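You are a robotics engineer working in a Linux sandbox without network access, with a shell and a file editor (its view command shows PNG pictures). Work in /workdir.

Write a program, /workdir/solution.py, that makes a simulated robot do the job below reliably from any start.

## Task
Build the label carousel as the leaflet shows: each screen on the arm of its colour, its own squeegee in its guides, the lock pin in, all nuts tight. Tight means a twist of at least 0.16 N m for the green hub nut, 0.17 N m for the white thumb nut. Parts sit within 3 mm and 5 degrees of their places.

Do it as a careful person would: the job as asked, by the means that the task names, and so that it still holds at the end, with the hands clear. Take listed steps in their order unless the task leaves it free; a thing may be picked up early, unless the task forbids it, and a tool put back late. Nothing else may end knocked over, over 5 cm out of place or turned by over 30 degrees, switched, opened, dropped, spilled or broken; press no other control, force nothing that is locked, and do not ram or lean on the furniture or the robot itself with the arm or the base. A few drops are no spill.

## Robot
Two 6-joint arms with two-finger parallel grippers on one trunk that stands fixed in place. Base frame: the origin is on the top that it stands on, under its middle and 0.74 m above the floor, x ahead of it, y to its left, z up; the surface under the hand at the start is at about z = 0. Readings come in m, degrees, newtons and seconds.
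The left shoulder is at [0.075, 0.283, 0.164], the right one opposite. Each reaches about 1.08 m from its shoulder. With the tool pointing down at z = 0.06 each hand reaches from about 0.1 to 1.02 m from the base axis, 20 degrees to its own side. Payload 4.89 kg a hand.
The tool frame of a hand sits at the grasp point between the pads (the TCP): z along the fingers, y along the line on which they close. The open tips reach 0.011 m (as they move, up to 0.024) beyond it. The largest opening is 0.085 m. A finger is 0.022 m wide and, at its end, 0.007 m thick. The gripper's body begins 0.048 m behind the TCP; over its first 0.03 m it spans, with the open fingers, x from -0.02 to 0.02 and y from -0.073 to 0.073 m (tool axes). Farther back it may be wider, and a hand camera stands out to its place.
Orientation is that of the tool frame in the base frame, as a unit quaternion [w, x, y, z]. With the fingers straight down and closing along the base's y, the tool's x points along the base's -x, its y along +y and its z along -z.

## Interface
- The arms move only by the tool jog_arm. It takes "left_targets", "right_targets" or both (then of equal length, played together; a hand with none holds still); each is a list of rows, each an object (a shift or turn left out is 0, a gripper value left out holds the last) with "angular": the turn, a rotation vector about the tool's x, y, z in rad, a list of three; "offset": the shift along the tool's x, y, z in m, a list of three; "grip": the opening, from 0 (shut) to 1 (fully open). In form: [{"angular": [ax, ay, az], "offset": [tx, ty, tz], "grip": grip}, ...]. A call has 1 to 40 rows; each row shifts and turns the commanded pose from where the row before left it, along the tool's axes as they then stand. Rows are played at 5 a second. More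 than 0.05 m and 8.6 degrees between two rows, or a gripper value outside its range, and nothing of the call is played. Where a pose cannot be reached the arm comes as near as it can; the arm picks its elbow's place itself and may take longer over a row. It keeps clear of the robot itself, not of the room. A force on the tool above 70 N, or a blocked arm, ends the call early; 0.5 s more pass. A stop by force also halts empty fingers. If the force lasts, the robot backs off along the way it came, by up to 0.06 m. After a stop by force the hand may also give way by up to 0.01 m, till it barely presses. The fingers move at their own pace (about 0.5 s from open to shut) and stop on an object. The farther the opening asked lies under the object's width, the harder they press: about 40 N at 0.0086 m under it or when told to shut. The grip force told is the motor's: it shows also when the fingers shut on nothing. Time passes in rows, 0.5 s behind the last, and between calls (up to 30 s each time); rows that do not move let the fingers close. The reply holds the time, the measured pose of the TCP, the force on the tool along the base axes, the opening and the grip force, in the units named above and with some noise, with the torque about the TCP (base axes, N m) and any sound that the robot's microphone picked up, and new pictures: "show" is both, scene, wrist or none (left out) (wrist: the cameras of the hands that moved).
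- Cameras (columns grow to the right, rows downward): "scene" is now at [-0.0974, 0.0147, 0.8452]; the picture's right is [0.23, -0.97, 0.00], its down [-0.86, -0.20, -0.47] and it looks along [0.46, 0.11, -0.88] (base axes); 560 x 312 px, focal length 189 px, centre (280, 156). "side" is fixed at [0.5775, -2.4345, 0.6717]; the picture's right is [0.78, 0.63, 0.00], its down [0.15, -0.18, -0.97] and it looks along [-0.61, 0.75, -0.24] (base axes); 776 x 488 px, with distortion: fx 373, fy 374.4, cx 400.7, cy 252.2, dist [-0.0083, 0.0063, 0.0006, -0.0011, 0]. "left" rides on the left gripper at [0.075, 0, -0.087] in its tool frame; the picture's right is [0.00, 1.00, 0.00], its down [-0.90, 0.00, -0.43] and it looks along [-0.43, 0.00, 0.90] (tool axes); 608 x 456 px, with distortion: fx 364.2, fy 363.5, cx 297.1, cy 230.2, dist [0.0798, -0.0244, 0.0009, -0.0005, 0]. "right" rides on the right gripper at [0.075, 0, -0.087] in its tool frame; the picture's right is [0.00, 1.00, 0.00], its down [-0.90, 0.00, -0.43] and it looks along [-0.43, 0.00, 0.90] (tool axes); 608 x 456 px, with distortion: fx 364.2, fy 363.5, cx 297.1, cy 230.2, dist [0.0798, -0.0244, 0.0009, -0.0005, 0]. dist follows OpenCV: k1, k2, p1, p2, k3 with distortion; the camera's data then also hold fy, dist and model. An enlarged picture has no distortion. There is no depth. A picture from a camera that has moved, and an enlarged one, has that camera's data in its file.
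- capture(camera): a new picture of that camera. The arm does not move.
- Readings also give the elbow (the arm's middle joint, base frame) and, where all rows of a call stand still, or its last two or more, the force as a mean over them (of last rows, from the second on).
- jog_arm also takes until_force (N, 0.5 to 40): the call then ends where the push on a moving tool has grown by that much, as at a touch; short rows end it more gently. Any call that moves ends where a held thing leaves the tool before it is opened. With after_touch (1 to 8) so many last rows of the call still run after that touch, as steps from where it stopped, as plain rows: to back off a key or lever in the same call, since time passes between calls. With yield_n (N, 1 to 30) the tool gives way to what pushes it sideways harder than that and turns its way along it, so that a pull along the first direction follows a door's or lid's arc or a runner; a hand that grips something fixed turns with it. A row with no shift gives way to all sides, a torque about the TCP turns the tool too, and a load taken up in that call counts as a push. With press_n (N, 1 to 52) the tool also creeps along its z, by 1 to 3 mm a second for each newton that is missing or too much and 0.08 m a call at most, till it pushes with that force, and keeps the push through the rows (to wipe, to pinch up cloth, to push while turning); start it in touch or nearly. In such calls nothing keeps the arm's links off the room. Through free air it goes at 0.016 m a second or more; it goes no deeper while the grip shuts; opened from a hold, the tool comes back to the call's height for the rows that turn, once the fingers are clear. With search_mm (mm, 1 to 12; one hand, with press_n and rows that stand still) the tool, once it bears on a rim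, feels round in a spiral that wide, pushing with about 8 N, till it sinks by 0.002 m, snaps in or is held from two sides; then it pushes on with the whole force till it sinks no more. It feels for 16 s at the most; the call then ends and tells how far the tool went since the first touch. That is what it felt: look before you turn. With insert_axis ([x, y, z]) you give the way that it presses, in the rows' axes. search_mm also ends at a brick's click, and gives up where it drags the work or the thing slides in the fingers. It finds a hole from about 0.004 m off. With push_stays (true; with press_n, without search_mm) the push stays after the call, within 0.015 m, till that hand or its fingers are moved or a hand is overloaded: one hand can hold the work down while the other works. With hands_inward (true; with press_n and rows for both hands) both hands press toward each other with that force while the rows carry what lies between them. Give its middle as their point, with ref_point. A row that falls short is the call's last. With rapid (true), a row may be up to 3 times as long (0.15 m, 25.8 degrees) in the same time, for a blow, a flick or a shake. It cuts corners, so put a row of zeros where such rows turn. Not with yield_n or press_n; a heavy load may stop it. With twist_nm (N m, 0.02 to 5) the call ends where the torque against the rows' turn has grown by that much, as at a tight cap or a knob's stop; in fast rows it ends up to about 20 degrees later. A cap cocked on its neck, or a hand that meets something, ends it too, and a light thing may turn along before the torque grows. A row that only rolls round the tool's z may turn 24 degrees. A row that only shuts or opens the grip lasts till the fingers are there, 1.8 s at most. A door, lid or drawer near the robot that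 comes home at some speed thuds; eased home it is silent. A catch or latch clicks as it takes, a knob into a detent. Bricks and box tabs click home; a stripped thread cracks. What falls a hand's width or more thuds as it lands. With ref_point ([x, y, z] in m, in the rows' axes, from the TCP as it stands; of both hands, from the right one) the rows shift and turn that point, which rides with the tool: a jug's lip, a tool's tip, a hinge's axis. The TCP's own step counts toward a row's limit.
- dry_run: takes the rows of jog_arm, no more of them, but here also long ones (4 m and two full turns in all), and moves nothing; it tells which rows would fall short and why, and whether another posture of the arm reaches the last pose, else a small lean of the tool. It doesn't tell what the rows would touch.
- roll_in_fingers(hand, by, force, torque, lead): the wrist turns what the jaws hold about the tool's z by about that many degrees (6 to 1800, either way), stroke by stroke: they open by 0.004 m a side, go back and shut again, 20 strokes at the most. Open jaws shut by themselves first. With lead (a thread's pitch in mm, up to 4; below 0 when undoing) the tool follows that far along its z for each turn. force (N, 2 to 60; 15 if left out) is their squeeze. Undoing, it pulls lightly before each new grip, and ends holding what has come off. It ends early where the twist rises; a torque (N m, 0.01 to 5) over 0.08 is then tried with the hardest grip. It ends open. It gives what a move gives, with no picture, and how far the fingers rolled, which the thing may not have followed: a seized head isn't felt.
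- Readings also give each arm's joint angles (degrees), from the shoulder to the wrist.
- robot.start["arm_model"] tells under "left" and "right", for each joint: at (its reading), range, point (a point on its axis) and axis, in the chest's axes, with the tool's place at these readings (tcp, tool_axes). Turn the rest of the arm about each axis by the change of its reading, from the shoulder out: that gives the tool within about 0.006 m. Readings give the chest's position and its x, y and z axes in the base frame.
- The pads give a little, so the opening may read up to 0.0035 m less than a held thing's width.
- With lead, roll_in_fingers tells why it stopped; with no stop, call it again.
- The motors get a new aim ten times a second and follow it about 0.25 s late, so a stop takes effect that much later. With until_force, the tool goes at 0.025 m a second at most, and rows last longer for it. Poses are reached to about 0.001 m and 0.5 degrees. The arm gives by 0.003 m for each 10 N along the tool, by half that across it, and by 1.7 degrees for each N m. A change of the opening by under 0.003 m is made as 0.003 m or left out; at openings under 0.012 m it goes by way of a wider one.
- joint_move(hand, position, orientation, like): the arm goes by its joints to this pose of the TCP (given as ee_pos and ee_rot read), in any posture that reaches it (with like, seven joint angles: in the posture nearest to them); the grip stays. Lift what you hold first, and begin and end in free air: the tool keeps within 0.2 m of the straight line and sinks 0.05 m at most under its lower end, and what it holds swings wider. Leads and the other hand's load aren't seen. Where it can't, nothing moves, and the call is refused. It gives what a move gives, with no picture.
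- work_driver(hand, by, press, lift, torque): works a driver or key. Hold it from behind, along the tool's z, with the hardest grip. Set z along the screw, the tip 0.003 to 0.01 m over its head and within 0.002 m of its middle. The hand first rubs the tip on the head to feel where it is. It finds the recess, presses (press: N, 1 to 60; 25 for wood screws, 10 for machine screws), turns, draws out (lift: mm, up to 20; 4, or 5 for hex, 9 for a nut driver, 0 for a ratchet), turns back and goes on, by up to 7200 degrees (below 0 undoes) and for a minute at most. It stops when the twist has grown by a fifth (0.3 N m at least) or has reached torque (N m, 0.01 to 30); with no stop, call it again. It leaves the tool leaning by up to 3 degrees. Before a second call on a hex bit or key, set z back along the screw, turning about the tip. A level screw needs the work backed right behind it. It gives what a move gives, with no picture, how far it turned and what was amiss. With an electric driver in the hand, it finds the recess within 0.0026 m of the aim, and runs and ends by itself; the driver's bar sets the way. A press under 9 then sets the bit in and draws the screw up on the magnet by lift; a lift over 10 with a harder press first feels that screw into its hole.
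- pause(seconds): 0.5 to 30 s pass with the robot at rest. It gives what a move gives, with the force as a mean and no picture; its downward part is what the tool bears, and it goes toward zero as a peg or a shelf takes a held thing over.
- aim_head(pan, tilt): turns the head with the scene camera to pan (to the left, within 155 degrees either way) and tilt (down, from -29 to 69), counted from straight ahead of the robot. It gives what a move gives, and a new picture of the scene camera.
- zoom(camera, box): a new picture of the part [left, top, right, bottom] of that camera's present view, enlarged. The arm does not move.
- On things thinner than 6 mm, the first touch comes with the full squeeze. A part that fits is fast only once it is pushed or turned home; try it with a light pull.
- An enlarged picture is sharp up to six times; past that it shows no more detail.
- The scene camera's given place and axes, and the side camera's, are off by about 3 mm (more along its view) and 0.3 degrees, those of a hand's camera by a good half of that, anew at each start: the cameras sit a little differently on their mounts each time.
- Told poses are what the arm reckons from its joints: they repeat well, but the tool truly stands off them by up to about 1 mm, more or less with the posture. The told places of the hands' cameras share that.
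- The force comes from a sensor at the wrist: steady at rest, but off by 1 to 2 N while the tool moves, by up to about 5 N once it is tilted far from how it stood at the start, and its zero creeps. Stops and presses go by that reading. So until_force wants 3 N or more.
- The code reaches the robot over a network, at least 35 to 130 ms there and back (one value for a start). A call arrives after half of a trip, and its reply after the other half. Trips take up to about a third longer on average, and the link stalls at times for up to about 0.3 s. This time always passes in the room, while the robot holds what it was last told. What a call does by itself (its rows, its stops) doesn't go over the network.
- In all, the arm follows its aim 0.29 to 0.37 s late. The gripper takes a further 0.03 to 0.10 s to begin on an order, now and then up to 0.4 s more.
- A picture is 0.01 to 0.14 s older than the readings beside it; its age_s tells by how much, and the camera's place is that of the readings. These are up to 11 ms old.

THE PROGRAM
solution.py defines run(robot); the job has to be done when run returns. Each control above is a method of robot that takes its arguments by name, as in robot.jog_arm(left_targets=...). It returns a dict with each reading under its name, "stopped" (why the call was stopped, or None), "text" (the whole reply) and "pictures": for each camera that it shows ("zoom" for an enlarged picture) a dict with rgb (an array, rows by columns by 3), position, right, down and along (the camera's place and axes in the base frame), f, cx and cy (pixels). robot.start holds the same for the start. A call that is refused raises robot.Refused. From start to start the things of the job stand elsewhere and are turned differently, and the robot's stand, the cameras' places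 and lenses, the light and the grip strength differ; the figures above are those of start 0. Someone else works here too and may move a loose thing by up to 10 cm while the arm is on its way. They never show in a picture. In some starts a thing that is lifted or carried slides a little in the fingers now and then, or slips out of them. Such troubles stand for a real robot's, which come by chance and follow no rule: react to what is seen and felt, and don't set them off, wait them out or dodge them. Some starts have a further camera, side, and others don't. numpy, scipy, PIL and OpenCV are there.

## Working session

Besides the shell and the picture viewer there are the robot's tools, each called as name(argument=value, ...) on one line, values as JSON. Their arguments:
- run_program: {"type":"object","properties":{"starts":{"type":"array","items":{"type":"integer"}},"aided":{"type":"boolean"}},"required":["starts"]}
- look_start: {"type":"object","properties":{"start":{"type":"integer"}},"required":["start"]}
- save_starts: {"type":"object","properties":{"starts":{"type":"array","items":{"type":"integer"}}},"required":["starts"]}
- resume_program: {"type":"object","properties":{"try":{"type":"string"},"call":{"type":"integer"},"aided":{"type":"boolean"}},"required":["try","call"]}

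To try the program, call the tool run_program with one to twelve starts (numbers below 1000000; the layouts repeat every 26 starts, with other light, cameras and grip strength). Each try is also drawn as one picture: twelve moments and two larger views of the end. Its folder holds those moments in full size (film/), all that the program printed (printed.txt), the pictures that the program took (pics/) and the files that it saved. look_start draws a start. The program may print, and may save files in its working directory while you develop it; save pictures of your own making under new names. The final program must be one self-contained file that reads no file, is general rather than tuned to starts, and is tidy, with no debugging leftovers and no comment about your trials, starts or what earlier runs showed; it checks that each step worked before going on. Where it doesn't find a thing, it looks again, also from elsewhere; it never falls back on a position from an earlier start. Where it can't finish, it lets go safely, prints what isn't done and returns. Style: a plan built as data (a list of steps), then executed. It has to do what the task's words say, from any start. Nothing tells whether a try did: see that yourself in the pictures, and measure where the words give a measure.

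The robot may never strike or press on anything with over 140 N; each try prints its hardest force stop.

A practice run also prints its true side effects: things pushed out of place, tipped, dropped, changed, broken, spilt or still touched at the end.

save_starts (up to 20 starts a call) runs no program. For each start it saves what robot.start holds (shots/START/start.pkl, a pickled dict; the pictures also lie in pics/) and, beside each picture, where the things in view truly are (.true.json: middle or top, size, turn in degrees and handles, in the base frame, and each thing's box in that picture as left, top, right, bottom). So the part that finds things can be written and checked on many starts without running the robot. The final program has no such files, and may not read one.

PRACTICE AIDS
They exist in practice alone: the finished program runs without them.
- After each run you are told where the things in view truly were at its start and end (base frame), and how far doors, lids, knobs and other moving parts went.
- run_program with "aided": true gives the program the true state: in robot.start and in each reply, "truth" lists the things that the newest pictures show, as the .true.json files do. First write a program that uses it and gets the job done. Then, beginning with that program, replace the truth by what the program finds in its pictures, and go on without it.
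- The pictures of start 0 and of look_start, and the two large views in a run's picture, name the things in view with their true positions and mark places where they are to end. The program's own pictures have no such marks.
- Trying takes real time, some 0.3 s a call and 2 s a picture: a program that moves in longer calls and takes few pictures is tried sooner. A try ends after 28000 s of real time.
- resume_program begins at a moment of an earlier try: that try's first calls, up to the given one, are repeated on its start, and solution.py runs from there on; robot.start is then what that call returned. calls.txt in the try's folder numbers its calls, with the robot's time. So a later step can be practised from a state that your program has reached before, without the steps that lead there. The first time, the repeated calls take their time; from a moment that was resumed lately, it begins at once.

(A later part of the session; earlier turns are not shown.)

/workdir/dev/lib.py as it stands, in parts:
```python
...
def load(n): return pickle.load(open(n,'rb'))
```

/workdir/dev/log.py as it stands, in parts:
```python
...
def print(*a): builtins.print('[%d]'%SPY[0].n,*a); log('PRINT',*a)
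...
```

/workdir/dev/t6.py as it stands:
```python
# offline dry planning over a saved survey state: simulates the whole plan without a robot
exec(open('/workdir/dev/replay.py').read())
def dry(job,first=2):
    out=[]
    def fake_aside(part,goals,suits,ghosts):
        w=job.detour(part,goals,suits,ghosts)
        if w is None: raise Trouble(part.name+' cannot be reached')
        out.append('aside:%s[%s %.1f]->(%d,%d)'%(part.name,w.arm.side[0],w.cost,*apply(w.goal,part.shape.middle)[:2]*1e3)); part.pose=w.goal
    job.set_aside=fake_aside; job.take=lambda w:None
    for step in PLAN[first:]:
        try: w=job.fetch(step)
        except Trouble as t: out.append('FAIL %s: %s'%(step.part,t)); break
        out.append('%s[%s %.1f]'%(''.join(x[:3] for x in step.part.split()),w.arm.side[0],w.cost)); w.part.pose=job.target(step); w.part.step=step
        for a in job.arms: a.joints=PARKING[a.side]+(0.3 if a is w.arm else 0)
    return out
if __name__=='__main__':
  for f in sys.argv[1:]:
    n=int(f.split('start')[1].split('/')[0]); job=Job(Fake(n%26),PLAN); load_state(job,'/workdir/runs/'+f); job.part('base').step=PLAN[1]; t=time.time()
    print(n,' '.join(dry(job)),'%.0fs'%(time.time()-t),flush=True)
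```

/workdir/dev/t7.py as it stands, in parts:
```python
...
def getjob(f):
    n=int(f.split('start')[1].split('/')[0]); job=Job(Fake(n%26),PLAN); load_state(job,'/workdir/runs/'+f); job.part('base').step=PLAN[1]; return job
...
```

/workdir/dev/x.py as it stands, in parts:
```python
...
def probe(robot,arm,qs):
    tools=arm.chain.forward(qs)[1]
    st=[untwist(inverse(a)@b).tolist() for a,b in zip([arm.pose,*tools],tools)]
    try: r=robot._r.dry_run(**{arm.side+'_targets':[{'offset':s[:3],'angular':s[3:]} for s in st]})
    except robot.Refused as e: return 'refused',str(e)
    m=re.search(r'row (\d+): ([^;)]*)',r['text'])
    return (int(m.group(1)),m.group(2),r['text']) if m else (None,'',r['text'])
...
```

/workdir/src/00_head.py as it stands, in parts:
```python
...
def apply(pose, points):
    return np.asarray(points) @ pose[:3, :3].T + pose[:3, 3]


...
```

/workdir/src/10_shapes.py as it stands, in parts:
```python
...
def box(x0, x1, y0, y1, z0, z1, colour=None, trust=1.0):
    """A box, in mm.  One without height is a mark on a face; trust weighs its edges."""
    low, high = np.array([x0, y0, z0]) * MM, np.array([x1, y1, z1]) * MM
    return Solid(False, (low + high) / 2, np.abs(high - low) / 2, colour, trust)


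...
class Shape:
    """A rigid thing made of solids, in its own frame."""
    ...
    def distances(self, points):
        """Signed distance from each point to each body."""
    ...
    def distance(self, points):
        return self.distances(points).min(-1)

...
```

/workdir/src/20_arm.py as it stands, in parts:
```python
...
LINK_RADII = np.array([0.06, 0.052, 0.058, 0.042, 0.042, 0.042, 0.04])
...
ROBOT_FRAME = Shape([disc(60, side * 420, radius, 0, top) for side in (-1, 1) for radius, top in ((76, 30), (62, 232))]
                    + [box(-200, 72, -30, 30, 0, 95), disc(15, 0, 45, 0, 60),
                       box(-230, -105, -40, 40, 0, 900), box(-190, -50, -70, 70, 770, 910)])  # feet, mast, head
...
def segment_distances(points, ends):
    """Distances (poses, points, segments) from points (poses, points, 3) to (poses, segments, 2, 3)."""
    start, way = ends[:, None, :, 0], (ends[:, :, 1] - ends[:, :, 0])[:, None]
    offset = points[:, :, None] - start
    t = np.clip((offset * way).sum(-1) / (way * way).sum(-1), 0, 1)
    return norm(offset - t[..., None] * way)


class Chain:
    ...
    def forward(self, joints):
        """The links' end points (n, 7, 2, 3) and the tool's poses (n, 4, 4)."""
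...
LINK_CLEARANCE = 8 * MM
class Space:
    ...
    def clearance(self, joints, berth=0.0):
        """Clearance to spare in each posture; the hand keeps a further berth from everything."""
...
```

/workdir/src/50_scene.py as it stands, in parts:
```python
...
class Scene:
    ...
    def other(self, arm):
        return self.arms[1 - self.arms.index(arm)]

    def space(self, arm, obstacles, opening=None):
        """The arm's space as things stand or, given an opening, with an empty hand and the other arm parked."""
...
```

run_program(starts=[0])

```text
start 0: the program ran to its end; ended at 129 s after 1014 calls; force stops 0; side effects: none; picture: runs/017_start0/film.png
truly, at the start (base frame, m): carousel base middle [0.339, 0.26, 0.047], turned -90.0 degrees; white platen middle [0.379, 0.152, 0.006], turned -81.0 degrees; four-armed rotor middle [0.4, 0.498, 0.017], turned -90.0 degrees; white collar middle [0.621, -0.036, 0.004], turned 137.0 degrees; yellow screen middle [0.523, 0.124, 0.014], turned 3.0 degrees; small yellow squeegee middle [0.517, -0.019, 0.033], turned -90.0 degrees; red screen middle [0.27, 0.367, 0.014], turned 90.0 degrees; small red squeegee middle [0.449, -0.019, 0.033], turned -90.0 degrees; blue screen middle [0.528, 0.404, 0.014], turned 179.0 degrees; small blue squeegee middle [0.551, -0.019, 0.033], turned -90.0 degrees; black screen middle [0.275, 0.117, 0.014], turned 0.0 degrees; small black squeegee middle [0.483, -0.019, 0.033], turned -90.0 degrees; orange lock pin middle [0.556, 0.262, 0.007], turned 24.0 degrees; green hub nut middle [0.14, 0.128, 0.008], turned 28.0 degrees; white thumb nut middle [0.54, -0.114, 0.008], turned 53.0 degrees; carousel leaflet middle [0.692, 0.26, 0.133], turned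 -90.0 degrees
truly, at the end (base frame, m): carousel base middle [0.339, 0.26, 0.047], turned -90.0 degrees; white platen middle [0.379, 0.152, 0.006], turned -81.0 degrees; brass bearing ring middle [0.366, 0.036, 0.004], turned 55.0 degrees; four-armed rotor middle [0.4, 0.498, 0.017], turned -90.0 degrees; white collar middle [0.621, -0.036, 0.004], turned 137.0 degrees; yellow screen middle [0.523, 0.124, 0.014], turned 3.0 degrees; small yellow squeegee middle [0.517, -0.019, 0.033], turned -90.0 degrees; red screen middle [0.27, 0.367, 0.014], turned 90.0 degrees; small red squeegee middle [0.449, -0.019, 0.033], turned -90.0 degrees; blue screen middle [0.528, 0.404, 0.014], turned 179.0 degrees; small blue squeegee middle [0.551, -0.019, 0.033], turned -90.0 degrees; black screen middle [0.275, 0.117, 0.014], turned 0.0 degrees; small black squeegee middle [0.483, -0.019, 0.033], turned -90.0 degrees; orange lock pin middle [0.556, 0.262, 0.007], turned 24.0 degrees; green hub nut middle [0.14, 0.128, 0.008], turned 28.0 degrees; white thumb nut middle [0.54, -0.114, 0.008], turned 53.0 degrees
(None, '', 'every row is in reach')
(38, "the arm would meet the robot's body", "right hand would fall short: row 38, 39, 40 (row 38: the arm would meet the robot's body; short by 0.01 m and 1.0 degrees; no clear posture reaches the last pose from here; it does with the tool turned by [-12.0, 8.0, -5.0] degrees about the base axes)")
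(None, '', 'every row is in reach')
(None, '', 'every row is in reach')
Counter({('left', ''): 164, ('right', ''): 144, ('right', 'the arm would meet the other arm'): 140, ('left', 'the arm would meet the other arm'): 122, ('right', "the arm would meet the robot's body"): 46, ('left', "the arm would meet the robot's body"): 44})
```

```bash
cd /workdir; cat > /tmp/a.py <<'E'
exec(open('/workdir/dev/t7.py').read().split("if __name__=='__main__':\n    job=getjob")[0])
job=getjob('011_start0/state_0.pkl'); out=load('/workdir/runs/017_start0/probe.pkl')
def detail(arm,q,oq):
    job.other(arm).joints=oq; sp=job.space(arm,[]); links,tools=arm.chain.forward(q); t=sp.along[:,None]
    pts=np.concatenate([links[:,sp.link,0]*(1-t)+links[:,sp.link,1]*t, sp.hand[:,:3]@tools[:,:3,:3].transpose(0,2,1)+tools[:,None,:3,3]],1)[0]
    link=np.r_[sp.link,np.full(len(sp.hand),7)]
    d=ROBOT_FRAME.distances(pts)-sp.radii[:,None]; d[link<=1]=1; i,j=np.unravel_index(d.argmin(),d.shape); a=('frame',d[i,j],link[i],j,pts[i])
    ends,th=sp.other_arm; g=segment_distances(pts[None],ends[None])[0]-th-LINK_CLEARANCE-sp.radii[:,None]; i,j=np.unravel_index(g.argmin(),g.shape); b=('other',g[i,j],link[i],j,pts[i])
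    g=segment_distances(pts[None],links[:,:4])[0]-LINK_RADII[:4]-sp.radii[:,None]; g[link<5]=1; g[(link<7),2:]=1; g[:,2]=1; i,j=np.unravel_index(g.argmin(),g.shape); c=('self',g[i,j],link[i],j,pts[i])
    return a,b,c,sp.clearance(q)[0],tools[0]
for why in ('body','other arm'):
    rows=[]
    for side,qs,k,w,oq in out:
        if k and why in w:
            arm=job.arms[side=='left']; a,b,c,cl,tool=detail(arm,qs[k-1],oq); m=min((a,b,c),key=lambda x:x[1])
            rows.append((cl,'%s cl%.0f %s %.0f link%d obj%d at %s | frame %.0f other %.0f self %.0f tcp %s'%(side[0],cl*1e3,m[0],m[1]*1e3,m[2],m[3],(m[4]*1e3).round(),a[1]*1e3,b[1]*1e3,c[1]*1e3,(tool[:3,3]*1e3).round())))
    rows.sort(key=lambda r:-r[0]); print(why,len(rows),np.percentile([r[0]*1e3 for r in rows],[0,10,25,50,75,90,100]))
    for r in rows[:22]: print('  ',r[1])
fr=[]
for side,qs,k,w,oq in out:
    if not k:
        arm=job.arms[side=='left']; job.other(arm).joints=oq; sp=job.space(arm,[]); sp.obstacles=sp.obstacles[:1]; fr.append(sp.clearance(qs).min())
print('free paths, my min clearance',np.percentile(np.array(fr)*1e3,[0,5,10,25,50]))
E
python /tmp/a.py
```

```text
Traceback (most recent call last):
  File "/tmp/a.py", line 2, in <module>
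    job=getjob('011_start0/state_0.pkl'); out=load('/workdir/runs/017_start0/probe.pkl')
  File "<string>", line 20, in getjob
  File "/workdir/src/70_job.py", line 25, in part
    return next(part for part in self.parts if part.name == name)
StopIteration
```

```bash
cd /workdir; sed -i "s#011_start0/state_0.pkl#008_start0/state_0.pkl#" /tmp/a.py; python /tmp/a.py || (sed -i "s#008_start0/state_0.pkl#011_start0/state_2.pkl#" /tmp/a.py; python /tmp/a.py)
```

```text
body 90 [-193.98  -32.82  -15.71    3.87   17.94   38.81   40.  ]
   r cl40 frame 49 link7 obj6 at [-28.   4. 312.] | frame 49 other 124 self 101 tcp [ 55.  12. 214.]
   r cl40 frame 43 link7 obj6 at [-41. -39. 337.] | frame 43 other 189 self 95 tcp [ 11. -45. 231.]
   r cl40 frame 65 link7 obj4 at [ 85.  51. 156.] | frame 65 other 72 self 97 tcp [ 54.  24. 175.]
   r cl40 frame 56 link7 obj6 at [-48.  29. 279.] | frame 56 other 59 self 126 tcp [-35.  72. 276.]
   r cl40 frame 43 link7 obj4 at [-25.  37. 138.] | frame 43 other 99 self 123 tcp [-19.  -1. 162.]
   r cl40 frame 46 link7 obj6 at [-38.  24. 351.] | frame 46 other 91 self 112 tcp [-17.  -3. 256.]
   r cl40 frame 43 link7 obj6 at [-45. -26. 365.] | frame 43 other 145 self 99 tcp [ 22. -25. 316.]
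   l cl40 frame 58 link7 obj6 at [-23.  66. 343.] | frame 58 other 177 self 109 tcp [ 25.  24. 232.]
   l cl39 frame 39 link7 obj4 at [ 14. -33. 135.] | frame 39 other 145 self 103 tcp [ 43.   0. 145.]
   r cl39 frame 39 link7 obj6 at [-38.  27. 342.] | frame 39 other 88 self 103 tcp [ 36.  59. 242.]
   r cl38 frame 38 link5 obj6 at [-18. -56. 448.] | frame 38 other 140 self 70 tcp [ 53. -12. 203.]
   r cl34 frame 34 link5 obj6 at [-23. -61. 462.] | frame 34 other 114 self 94 tcp [ 25.  53. 249.]
   l cl31 frame 31 link7 obj6 at [-57.   0. 445.] | frame 31 other 104 self 104 tcp [  1.  36. 398.]
   l cl27 other 33 link7 obj0 at [  32. -162.  208.] | frame 34 other 33 self 81 tcp [  71. -101.  168.]
   l cl27 frame 51 link7 obj6 at [-26.  10. 312.] | frame 51 other 201 self 94 tcp [ 56.  61. 227.]
   r cl24 frame 24 link5 obj6 at [-31. -45. 525.] | frame 24 other 103 self 90 tcp [  3.  42. 283.]
   r cl21 frame 21 link7 obj6 at [-67.  38. 194.] | frame 21 other 51 self 94 tcp [  1.  32. 147.]
   r cl20 frame 20 link6 obj6 at [-44. -70. 517.] | frame 20 other 190 self 88 tcp [ 17. -22. 267.]
   l cl19 frame 43 link7 obj6 at [-43.  57. 356.] | frame 43 other 198 self 109 tcp [-17.  91. 264.]
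   r cl19 self 19 link5 obj1 at [ 111. -290.  293.] | frame 19 other 390 self 19 tcp [ 346. -280.  165.]
   r cl18 self 24 link7 obj0 at [ -96. -347.  163.] | frame 67 other 403 self 24 tcp [ -36. -318.  124.]
   l cl18 frame 18 link7 obj6 at [-70.  26. 471.] | frame 18 other 168 self 102 tcp [-12.  -3. 419.]
other arm 262 [-136.08 -110.3   -89.22  -41.01  -14.06    1.1    33.4 ]
   r cl33 other 33 link6 obj2 at [ 56. 134. 521.] | frame 84 other 33 self 101 tcp [ 52.  87. 263.]
   r cl33 other 33 link6 obj1 at [ 76. 143. 514.] | frame 103 other 33 self 92 tcp [ 95.  58. 267.]
   r cl27 other 27 link6 obj2 at [ 69. 144. 520.] | frame 99 other 27 self 72 tcp [126.  50. 283.]
   r cl20 other 20 link6 obj2 at [129. 182. 538.] | frame 153 other 20 self 55 tcp [197. 111. 295.]
   l cl19 other 19 link6 obj2 at [  65. -195.  549.] | frame 107 other 19 self 33 tcp [ 195. -120.  334.]
   r cl19 other 25 link7 obj1 at [107. 189. 381.] | frame 137 other 25 self 88 tcp [133. 141. 276.]
   r cl18 other 18 link6 obj2 at [130. 180. 548.] | frame 146 other 18 self 83 tcp [225. 232. 309.]
   r cl12 other 18 link7 obj1 at [126. 213. 366.] | frame 140 other 18 self 90 tcp [195. 217. 269.]
   r cl11 other 11 link6 obj2 at [ 97. 156. 600.] | frame 123 other 11 self 60 tcp [177. 124. 353.]
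   r cl11 other 11 link6 obj2 at [ 63. 142. 596.] | frame 96 other 11 self 44 tcp [168. 111. 358.]
   r cl9 other 15 link7 obj1 at [122. 212. 315.] | frame 108 other 15 self 95 tcp [ 94. 153. 263.]
   l cl8 other 14 link7 obj1 at [  66. -240.  240.] | frame 98 other 14 self 121 tcp [ 116. -252.  241.]
   r cl6 other 6 link6 obj2 at [ 93. 159. 576.] | frame 123 other 6 self 71 tcp [217. 166. 345.]
   r cl6 other 6 link6 obj2 at [128. 191. 571.] | frame 158 other 6 self 71 tcp [197.  55. 358.]
   l cl4 other 4 link6 obj2 at [  26. -180.  600.] | frame 55 other 4 self 84 tcp [  76. -167.  418.]
   l cl4 other 10 link7 obj1 at [  85. -253.  323.] | frame 96 other 10 self 119 tcp [  94. -237.  224.]
   r cl3 other 3 link5 obj2 at [144. 223. 606.] | frame 121 other 3 self 96 tcp [189. 275. 373.]
   r cl3 other 9 link7 obj1 at [ 29. 196. 442.] | frame 80 other 9 self 103 tcp [ 57. 136. 392.]
   r cl3 other 3 link5 obj2 at [142. 216. 601.] | frame 109 other 3 self 69 tcp [205. 233. 364.]
   l cl2 other 8 link7 obj1 at [ -40. -207.  354.] | frame 57 other 8 self 99 tcp [  29. -153.  260.]
   r cl2 other 8 link7 obj1 at [ 68. 194. 474.] | frame 111 other 8 self 107 tcp [ 70. 161. 378.]
   l cl2 other 8 link7 obj1 at [   8. -199.  376.] | frame 97 other 8 self 94 tcp [  85. -136.  295.]
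free paths, my min clearance [-128.01  -63.53  -42.8    -4.71   23.21]
```

```bash
cd /workdir
cat > /tmp/b.py <<'E'
exec(open('/workdir/dev/t7.py').read().split("if __name__=='__main__':\n    job=getjob")[0])
job=getjob('008_start0/state_0.pkl'); out=load('/workdir/runs/017_start0/probe.pkl')
def segs(arm,q):
    links,tools=arm.chain.forward(q); T=tools[0]
    return np.concatenate([links[0],apply(T,[[[0,0,-0.15],[0,0,-0.05]]]),apply(T,[[[0,0,-0.05],[0,0,0.0]]]),apply(T,[[[0.075,0,-0.087],[0.075,0,-0.088]]])])
def dist(A,B):
    t=np.linspace(0,1,12)[:,None,None]; pts=(A[:,0]*(1-t)+A[:,1]*t)
    return segment_distances(pts,B[None]).min(0)
N=['sh','upper','elbow','fore','w1','w2','w3','hand','fing','cam']
if __name__=='__main__':
  from collections import defaultdict
  B=[];F=[]
  for side,qs,k,w,oq in out:
    arm=job.arms[side=='left']; O=segs(job.other(arm),oq)
    for q in (qs[:k-1][::-1][3::6] if k else qs[::4]): F.append(dist(segs(arm,q),O))
    if k and 'other' in w: B.append(dist(segs(arm,qs[k-1]),O))
  F=np.array(F);B=np.array(B); m=F.min(0)
  print('least free axis distance own(row) x other(col)'); print(N)
  for i in range(10): print(N[i].ljust(6),(m[i]*1e3).round())
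  e=(B-m).reshape(len(B),-1); j=e.argmin(1); print(Counter((N[x//10],N[x%10]) for x in j)); print(np.percentile(e.min(1)*1e3,[0,10,50,90,100]))
  # body
  for name,sh in (('mast',Shape([box(-230,-105,-40,40,0,900)])),('centre',Shape([box(-200,72,-30,30,0,95)]))):
    t=np.linspace(0,1,12)[:,None,None]
    def d(arm,q): A=segs(arm,q); return sh.distance(A[:,0]*(1-t)+A[:,1]*t).min(0)
    f=np.array([d(job.arms[s=='left'],q) for s,qs,k,w,oq in out for q in (qs[:k-1][::-1][3::3] if k else qs[::2])]).min(0); print(name,'least free',(f*1e3).round())
  for s,qs,k,w,oq in out:
    if k and 'body' in w:
        arm=job.arms[s=='left']; A=segs(arm,qs[k-1]); print(s[0],'w2',(A[5].mean(0)*1e3).round(),'w3',(A[6,0]*1e3).round(),'hand',(A[7]*1e3).round().ravel(),'cam',(A[9,0]*1e3).round(),'self',(dist(A,A)[[5,6,7,7,8,9],[1,1,0,1,0,0]]*1e3).round()) if len(sys.argv)>1 else 0
E
python /tmp/b.py; python /tmp/b.py v | tail -n 90 | head -n 60
```

```text
least free axis distance own(row) x other(col)
['sh', 'upper', 'elbow', 'fore', 'w1', 'w2', 'w3', 'hand', 'fing', 'cam']
sh     [525. 545. 675. 763. 667. 666. 631. 583. 564. 564.]
upper  [407. 350. 366. 454. 350. 347. 334. 312. 311. 277.]
elbow  [407. 343. 359. 450. 344. 342. 327. 312. 311. 268.]
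fore   [239. 218. 263. 248. 171. 165. 201. 194. 196. 159.]
w1     [144.  96. 146. 207. 164. 109. 106. 100. 103. 155.]
w2     [142.  90. 125. 132.  98.  96.  97. 100. 103.  66.]
w3     [131. 101. 128. 119.  93.  91.  86.  75.  83.  50.]
hand   [118. 107. 148. 146. 118. 102.  84.  64.  51.  32.]
fing   [ 91.  92. 194. 160. 122. 121.  99.  58.  51.  38.]
cam    [117.  66. 152. 160.  77.  75.  76.  34.  31.  22.]
Counter({('w2', 'w3'): 32, ('w2', 'hand'): 24, ('w3', 'elbow'): 23, ('hand', 'sh'): 18, ('w3', 'w2'): 17, ('w2', 'w2'): 15, ('hand', 'w1'): 14, ('cam', 'sh'): 12, ('w2', 'w1'): 8, ('hand', 'upper'): 8, ('w1', 'elbow'): 6, ('fore', 'elbow'): 6, ('w1', 'cam'): 6, ('fing', 'upper'): 5, ('w2', 'cam'): 5, ('w3', 'cam'): 5, ('hand', 'elbow'): 5, ('w3', 'fing'): 4, ('w3', 'upper'): 4, ('w3', 'w3'): 4, ('fing', 'w2'): 3, ('w1', 'upper'): 3, ('w2', 'fore'): 3, ('cam', 'upper'): 3, ('w3', 'w1'): 3, ('w3', 'sh'): 2, ('w2', 'upper'): 2, ('w2', 'fing'): 2, ('upper', 'elbow'): 2, ('hand', 'w3'): 2, ('w1', 'w3'): 2, ('fing', 'sh'): 1, ('upper', 'upper'): 1, ('cam', 'w1'): 1, ('w1', 'w1'): 1, ('cam', 'elbow'): 1, ('w1', 'fore'): 1, ('fing', 'elbow'): 1, ('w2', 'elbow'): 1, ('hand', 'fore'): 1, ('cam', 'fing'): 1, ('fing', 'fing'): 1, ('hand', 'fing'): 1, ('w1', 'fing'): 1, ('cam', 'w3'): 1})
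[-45.77 -27.95 -13.56   6.69  31.54]
mast least free [256.  57.  45.  80.  43.  39.  32.  65.  59.  18.]
centre least free [242. 234. 260. 220. 150. 139. 102.  32.  13.  42.]
r w2 [  81. -276.  345.] w3 [ 130. -258.  376.] hand [ 158. -278.  269.  184. -295.  174.] cam [ 115. -250.  186.] self [150. 172. 151. 157. 153.  99.]
r w2 [ 121. -275.  444.] w3 [ 179. -262.  458.] hand [ 173. -285.  349.  167. -306.  251.] cam [ 167. -225.  272.] self [249. 230. 151. 157. 125. 174.]
r w2 [ -1.  33. 358.] w3 [  9.  89. 379.] hand [  9.  90. 267.   9.  91. 167.] cam [ 70. 135. 204.] self [340. 450. 496. 470. 496. 551.]
r w2 [-13. -22. 443.] w3 [ -9.  38. 453.] hand [ 18.  17. 346.  41.  -2. 251.] cam [ 58. -63. 305.] self [342. 437. 419. 418. 404. 380.]
r w2 [248. 322. 289.] w3 [280. 369. 312.] hand [231. 401. 216. 187. 430. 131.] cam [146. 447. 202.] self [378. 479. 821. 519. 831. 836.]
r w2 [ 43. 118. 416.] w3 [ 62. 174. 401.] hand [ 16. 124. 312. -25.  80. 232.] cam [-49.  52. 307.] self [377. 462. 475. 436. 447. 462.]
r w2 [-72. -39. 637.] w3 [-80.  21. 633.] hand [-35. -16. 538.   6. -49. 453.] cam [ 28. -90. 523.] self [379. 444. 470. 408. 431. 487.]
r w2 [-23.  78. 391.] w3 [-19. 139. 386.] hand [-10.  93. 284.  -2.  52. 193.] cam [  2.  -1. 257.] self [367. 464. 464. 446. 444. 422.]
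r w2 [-27. -11. 525.] w3 [-22.  47. 544.] hand [-12.  44. 432.  -2.  43. 333.] cam [ 64.  15. 377.] self [366. 473. 483. 465. 467. 482.]
r w2 [ -63. -126.  487.] w3 [-66. -67. 503.] hand [-36. -74. 395. -10. -80. 299.] cam [-90. -97. 316.] self [325. 400. 363. 367. 345. 352.]
r w2 [ 34. -42. 456.] w3 [ 50.  13. 476.] hand [ 52.  13. 364.  54.  12. 264.] cam [-21.   5. 300.] self [334. 436. 424. 422. 416. 409.]
r w2 [ 214. -376.  384.] w3 [ 256. -413.  407.] hand [ 263. -414.  295.  269. -415.  195.] cam [ 340. -401.  237.] self [194. 200. 158. 158. 157. 216.]
r w2 [ 91. -86. 323.] w3 [124. -36. 332.] hand [ 93. -41. 224.  65. -45. 128.] cam [147. -32. 143.] self [262. 352. 333. 335. 333. 382.]
r w2 [-102. -258.  356.] w3 [-116. -200.  344.] hand [ -82. -250.  250.  -51. -295.  166.] cam [-105. -232.  156.] self [228. 211. 141. 149. 123. 212.]
r w2 [ -19. -106.  470.] w3 [-10. -49. 492.] hand [ -1. -47. 380.   7. -46. 281.] cam [ 74. -73. 323.] self [317. 404. 377. 378. 366. 379.]
r w2 [-50.   4. 488.] w3 [-57.  62. 506.] hand [ -4.  59. 407.  43.  57. 319.] cam [-38.  38. 318.] self [363. 478. 500. 480. 489. 477.]
r w2 [ -45. -122.  486.] w3 [-44. -70. 517.] hand [-18. -50. 410.   5. -31. 314.] cam [ 58.  -0. 372.] self [317. 422. 410. 412. 405. 467.]
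r w2 [-25. -72. 458.] w3 [-21. -23. 495.] hand [ -1.   9. 390.  16.  38. 296.] cam [ 79.  50. 350.] self [322. 433. 466. 450. 466. 503.]
r w2 [ 37.  41. 423.] w3 [ 50. 100. 426.] hand [ 52.  68. 318.  53.  39. 223.] cam [ 14. 110. 239.] self [359. 455. 447. 436. 429. 509.]
r w2 [ 223. -406.  434.] w3 [ 261. -451.  450.] hand [ 258. -445.  339.  256. -440.  239.] cam [ 278. -514.  272.] self [240. 230. 160. 160. 141. 238.]
r w2 [-40.   4. 512.] w3 [-43.  65. 513.] hand [  3.  33. 416.  43.   4. 329.] cam [-37.  28. 326.] self [370. 457. 453. 435. 427. 468.]
r w2 [ 121. -237.  332.] w3 [ 175. -208.  339.] hand [ 154. -223.  229.  136. -236.  132.] cam [  82. -272.  185.] self [177. 188. 156. 157. 156.  91.]
r w2 [ 60.  61. 505.] w3 [ 84. 117. 505.] hand [ 33.  97. 407. -12.  80. 319.] cam [ 71.  83. 318.] self [376. 469. 489. 452. 465. 510.]
r w2 [-38.  -2. 475.] w3 [-29.  51. 502.] hand [-48.  67. 393. -65.  82. 295.] cam [ -6.  26. 315.] self [356. 468. 506. 481. 502. 463.]
r w2 [  5.  66. 340.] w3 [ 19. 124. 352.] hand [ -7. 113. 243. -30. 104. 147.] cam [ 46. 132. 163.] self [352. 464. 502. 477. 500. 543.]
r w2 [ -28. -137.  362.] w3 [-21. -80. 381.] hand [ -5. -83. 271.  10. -85. 172.] cam [-69. -93. 198.] self [250. 339. 322. 324. 322. 304.]
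r w2 [  63. -231.  481.] w3 [ 107. -191.  468.] hand [  57. -223.  373.   13. -251.  288.] cam [  94. -231.  283.] self [301. 244. 150. 147. 100. 196.]
r w2 [ 74.  25. 391.] w3 [100.  79. 381.] hand [ 49.  45. 287.   4.  14. 204.] cam [ 85.  33. 197.] self [350. 424. 395. 391. 373. 437.]
r w2 [-63. -51. 549.] w3 [-68.   8. 565.] hand [-26.   2. 462.  11.  -3. 369.] cam [ 65. -17. 432.] self [366. 463. 463. 449. 443. 485.]
r w2 [ 117. -272.  462.] w3 [ 175. -257.  473.] hand [ 161. -275.  363.  149. -292.  266.] cam [  96. -331.  317.] self [266. 239. 152. 155. 118. 162.]
r w2 [ -75. -152.  608.] w3 [ -82. -102.  642.] hand [-43. -73. 541.  -8. -46. 451.] cam [ -68. -105.  452.] self [360. 467. 471. 461. 456. 427.]
r w2 [ 27.  21. 500.] w3 [ 44.  79. 497.] hand [ 18.  44. 394.  -6.  13. 302.] cam [ 73.  40. 313.] self [371. 445. 429. 408. 399. 475.]
r w2 [ 26.   3. 484.] w3 [ 40.  59. 504.] hand [ 38.  59. 392.  36.  59. 292.] cam [-32.  29. 330.] self [358. 469. 477. 464. 466. 448.]
r w2 [ -57. -112.  466.] w3 [-59. -54. 482.] hand [-27. -62. 375.   1. -69. 279.] cam [ -73. -104.  299.] self [320. 400. 366. 370. 351. 337.]
r w2 [ 195. -362.  548.] w3 [ 237. -402.  568.] hand [ 237. -402.  456.  237. -402.  356.] cam [ 296. -356.  393.] self [316. 308. 225. 224. 184. 268.]
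r w2 [ 157. -294.  326.] w3 [ 192. -300.  376.] hand [ 258. -291.  286.  317. -284.  205.] cam [ 235. -294.  191.] self [121. 222. 223. 223. 248. 165.]
r w2 [ 132. -280.  501.] w3 [ 190. -271.  487.] hand [ 134. -297.  394.   83. -321.  311.] cam [ 143. -263.  302.] self [309. 235. 150. 141. 105. 169.]
r w2 [ -3.  89. 356.] w3 [  8. 149. 363.] hand [-10. 127. 254. -26. 108. 158.] cam [-65.  58. 212.] self [363. 477. 511. 484. 503. 460.]
r w2 [ 54. 105. 462.] w3 [ 74. 161. 450.] hand [ 30. 116. 357.  -9.  75. 274.] cam [ 65. 113. 266.] self [378. 460. 477. 432. 446. 528.]
r w2 [-56.  46. 563.] w3 [-53. 102. 587.] hand [-56. 110. 475. -57. 117. 376.] cam [-89. 182. 418.] self [377. 489. 573. 504. 560. 648.]
r w2 [ -18. -283.  455.] w3 [   6. -227.  464.] hand [  23. -258.  358.   38. -285.  263.] cam [  67. -338.  321.] self [261. 234. 146. 156. 112. 175.]
r w2 [  3. -53. 563.] w3 [ 15.   5. 576.] hand [ 18.  -8. 465.  20. -19. 366.] cam [ 19. -89. 411.] self [366. 448. 433. 417. 407. 400.]
r w2 [ 206. -366.  475.] w3 [ 257. -399.  477.] hand [ 210. -412.  377.  167. -424.  287.] cam [ 238. -379.  289.] self [280. 242. 150. 167. 107. 168.]
r w2 [ 131. -303.  430.] w3 [ 183. -315.  459.] hand [ 187. -358.  356.  191. -396.  264.] cam [ 197. -451.  327.] self [226. 220. 152. 168. 135. 215.]
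r w2 [ 30. -21. 361.] w3 [ 46.  34. 382.] hand [ 44.  36. 270.  43.  38. 170.] cam [-14.  85. 209.] self [312. 426. 437. 432. 437. 472.]
r w2 [ 163. -237.  450.] w3 [ 217. -211.  437.] hand [ 173. -256.  344.  135. -296.  261.] cam [ 102. -323.  333.] self [286. 244. 150. 158. 105. 185.]
l w2 [-24. 115. 406.] w3 [-18.  58. 427.] hand [ -1.  59. 316.  14.  59. 217.] cam [-58.  92. 244.] self [283. 374. 352. 354. 349. 314.]
l w2 [-36.   0. 434.] w3 [-38. -60. 442.] hand [  2. -38. 340.  37. -17. 249.] cam [ 58.  37. 309.] self [350. 450. 442. 439. 427. 408.]
l w2 [-59.   7. 554.] w3 [-65. -43. 588.] hand [-22. -71. 489.  17. -96. 400.] cam [-46. -41. 399.] self [372. 479. 566. 505. 561. 514.]
l w2 [129. 575. 441.] w3 [105. 631. 449.] hand [ 90. 599. 343.  76. 571. 248.] cam [ 66. 511. 306.] self [253. 233. 151. 160. 122. 162.]
l w2 [ 36. -71. 251.] w3 [  54. -123.  276.] hand [  25. -142.  170.   -1. -160.   75.] cam [  68. -113.   87.] self [342. 429. 540. 486. 559. 527.]
l w2 [-53. 235. 442.] w3 [-42. 176. 428.] hand [-69. 233. 335. -93. 283. 252.] cam [-111.  320.  325.] self [283. 241. 147. 150. 104. 180.]
l w2 [224. 401. 449.] w3 [263. 442. 472.] hand [263. 451. 360. 263. 458. 260.] cam [256. 381. 292.] self [247. 254. 191. 191. 174. 165.]
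l w2 [ 10. 112. 477.] w3 [ 29.  57. 492.] hand [ 15.  61. 381.   3.  65. 282.] cam [ 81.  50. 309.] self [318. 387. 346. 346. 329. 389.]
l w2 [ -2. -30. 366.] w3 [  3. -83. 396.] hand [  26. -100.  287.   46. -115.  190.] cam [ 112. -113.  242.] self [340. 441. 521. 480. 526. 540.]
l w2 [-38. -67. 519.] w3 [ -38. -119.  551.] hand [ -12. -142.  445.   10. -163.  349.] cam [  73. -170.  405.] self [377. 479. 606. 516. 604. 637.]
l w2 [199. 364. 545.] w3 [246. 394. 570.] hand [227. 433. 467. 210. 469. 375.] cam [187. 518. 438.] self [310. 328. 256. 268. 224. 319.]
l w2 [ 28.  54. 388.] w3 [ 44.  -2. 407.] hand [ 44.  -1. 295.  43.  -0. 195.] cam [  2.  62. 233.] self [304. 409. 400. 400. 398. 334.]
l w2 [-11.  68. 658.] w3 [  1.  13. 681.] hand [ -5.   6. 569. -10.  -0. 469.] cam [ 29.  67. 500.] self [377. 475. 503. 458. 477. 479.]
l w2 [-66. -59. 572.] w3 [ -72. -119.  581.] hand [-32. -99. 478.   5. -82. 387.] cam [ 42. -41. 449.] self [377. 485. 548. 482. 523. 542.]
```

```bash
cd /workdir; cat > /tmp/c.py <<'E'
exec(open('/tmp/b.py').read().split("if __name__=='__main__':\n  from")[0])
B=[];F=[]
def mir(arm,A): return A*arm.chain.mirror
for side,qs,k,w,oq in out:
    arm=job.arms[side=='left']
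    for q in (qs[:k-1][::-1][4::2] if k else qs[::2]): F.append(mir(arm,segs(arm,q)))
    if k and 'body' in w: B.append(mir(arm,segs(arm,qs[k-1])))
F=np.array(F);B=np.array(B); t=np.linspace(0,1,9)[:,None]
def pts(A,i): return A[:,i,0][:,None]*(1-t)+A[:,i,1][:,None]*t
feats={'own '+N[j]:(lambda A,j=j:A[:,j:j+1]) for j in (0,1,2,3)}
feats['own shoulder pt']=lambda A:np.stack([A[:,1,0],A[:,1,0]+1e-4],1)[:,None]
def const(a,b): return lambda A:np.broadcast_to(np.array([[a,b]],float),(len(A),1,2,3))
feats['foot']=const((.06,.42,0),(.06,.42,.2)); feats['ofoot']=const((.06,-.42,0),(.06,-.42,.2)); feats['bar']=const((0,-.42,.164),(0,.42,.164))
for x in (-.17,-.1,-.05,0):
    for z in (.1,.16,.25,.35,.5,.9): feats['trunk %.2f %.2f'%(x,z)]=const((x,0,0),(x,0,z))
feats['head']=const((-.12,0,.84),(-.12,0,.85))
left=np.ones(len(B),bool); R=[]
for name,f in feats.items():
    for i in range(1,10):
        if name.startswith('own') and i<5: continue
        df=segment_distances(pts(F,i),f(F)).min((1,2)); db=segment_distances(pts(B,i),f(B)).min((1,2)); th=df.min()
        R.append((name,N[i],th,db<th+0.006,db))
for _ in range(9):
    r=max(R,key=lambda r:(r[3]&left).sum()); print(r[0],r[1],'least free %.0f'%(r[2]*1e3),'explains',(r[3]&left).sum(),np.sort(r[4][r[3]&left]*1e3).round()); left&=~r[3]
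print(left.sum())
E
python /tmp/c.py
```

```text
own fore w2 least free 127 explains 90 [127. 127. 127. 127. 127. 127. 127. 127. 127. 127. 127. 127. 127. 127. 127. 127. 127. 127. 127. 127. 127. 127. 127. 127. 127. 127. 127. 127. 127. 127. 127. 127. 127. 127. 127. 127. 127. 127. 127. 127. 127. 127. 127.
 127. 127. 127. 127. 127. 127. 127. 127. 127. 127. 127. 127. 127. 127. 127. 127. 127. 127. 127. 127. 127. 127. 127. 127. 127. 127. 127. 127. 127. 127. 127. 127. 127. 127. 127. 127. 127. 127. 127. 127. 127. 127. 127.
 127. 127. 127. 127.]
own sh w2 least free 145 explains 0 []
own sh w2 least free 145 explains 0 []
own sh w2 least free 145 explains 0 []
own sh w2 least free 145 explains 0 []
own sh w2 least free 145 explains 0 []
own sh w2 least free 145 explains 0 []
own sh w2 least free 145 explains 0 []
own sh w2 least free 145 explains 0 []
0
```

```bash
cd /workdir; sed -i "s/if name.startswith('own') and i<5: continue/if name.startswith('own') and (i<5 or (name=='own fore' and i<7)): continue/; s/th=df.min()/th=np.sort(df)[1]/" /tmp/c.py; python /tmp/c.py
```

```text
foot upper least free 138 explains 90 [138. 138. 138. 138. 138. 138. 138. 138. 138. 138. 138. 138. 138. 138. 138. 138. 138. 138. 138. 138. 138. 138. 138. 138. 138. 138. 138. 138. 138. 138. 138. 138. 138. 138. 138. 138. 138. 138. 138. 138. 138. 138. 138.
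 138. 138. 138. 138. 138. 138. 138. 138. 138. 138. 138. 138. 138. 138. 138. 138. 138. 138. 138. 138. 138. 138. 138. 138. 138. 138. 138. 138. 138. 138. 138. 138. 138. 138. 138. 138. 138. 138. 138. 138. 138. 138. 138.
 138. 138. 138. 138.]
own sh w2 least free 152 explains 0 []
own sh w2 least free 152 explains 0 []
own sh w2 least free 152 explains 0 []
own sh w2 least free 152 explains 0 []
own sh w2 least free 152 explains 0 []
own sh w2 least free 152 explains 0 []
own sh w2 least free 152 explains 0 []
own sh w2 least free 152 explains 0 []
0
```

```bash
cd /workdir; sed -i "s/        R.append((name/        if np.median(df)>th+0.03: R.append((name/" /tmp/c.py; python /tmp/c.py | cut -c1-260
```

```text
own sh fing least free 120 explains 18 [100. 104. 104. 105. 105. 107. 112. 112. 117. 118. 118. 120. 121. 122. 123. 123. 123. 125.]
trunk -0.05 0.50 hand least free 57 explains 16 [10. 12. 24. 27. 39. 40. 41. 46. 50. 54. 55. 59. 59. 59. 62. 62.]
trunk -0.10 0.35 cam least free 93 explains 12 [68. 72. 72. 74. 79. 83. 83. 86. 92. 97. 97. 98.]
trunk -0.05 0.35 upper least free 141 explains 8 [ 85. 100. 108. 112. 125. 126. 128. 144.]
trunk 0.00 0.25 hand least free 56 explains 8 [40. 40. 43. 48. 52. 56. 57. 60.]
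trunk -0.17 0.25 w1 least free 203 explains 5 [194. 195. 195. 198. 208.]
trunk -0.10 0.90 w1 least free 60 explains 5 [37. 42. 52. 56. 65.]
own sh w3 least free 192 explains 2 [170. 188.]
trunk -0.17 0.25 fing least free 161 explains 2 [152. 155.]
14
```

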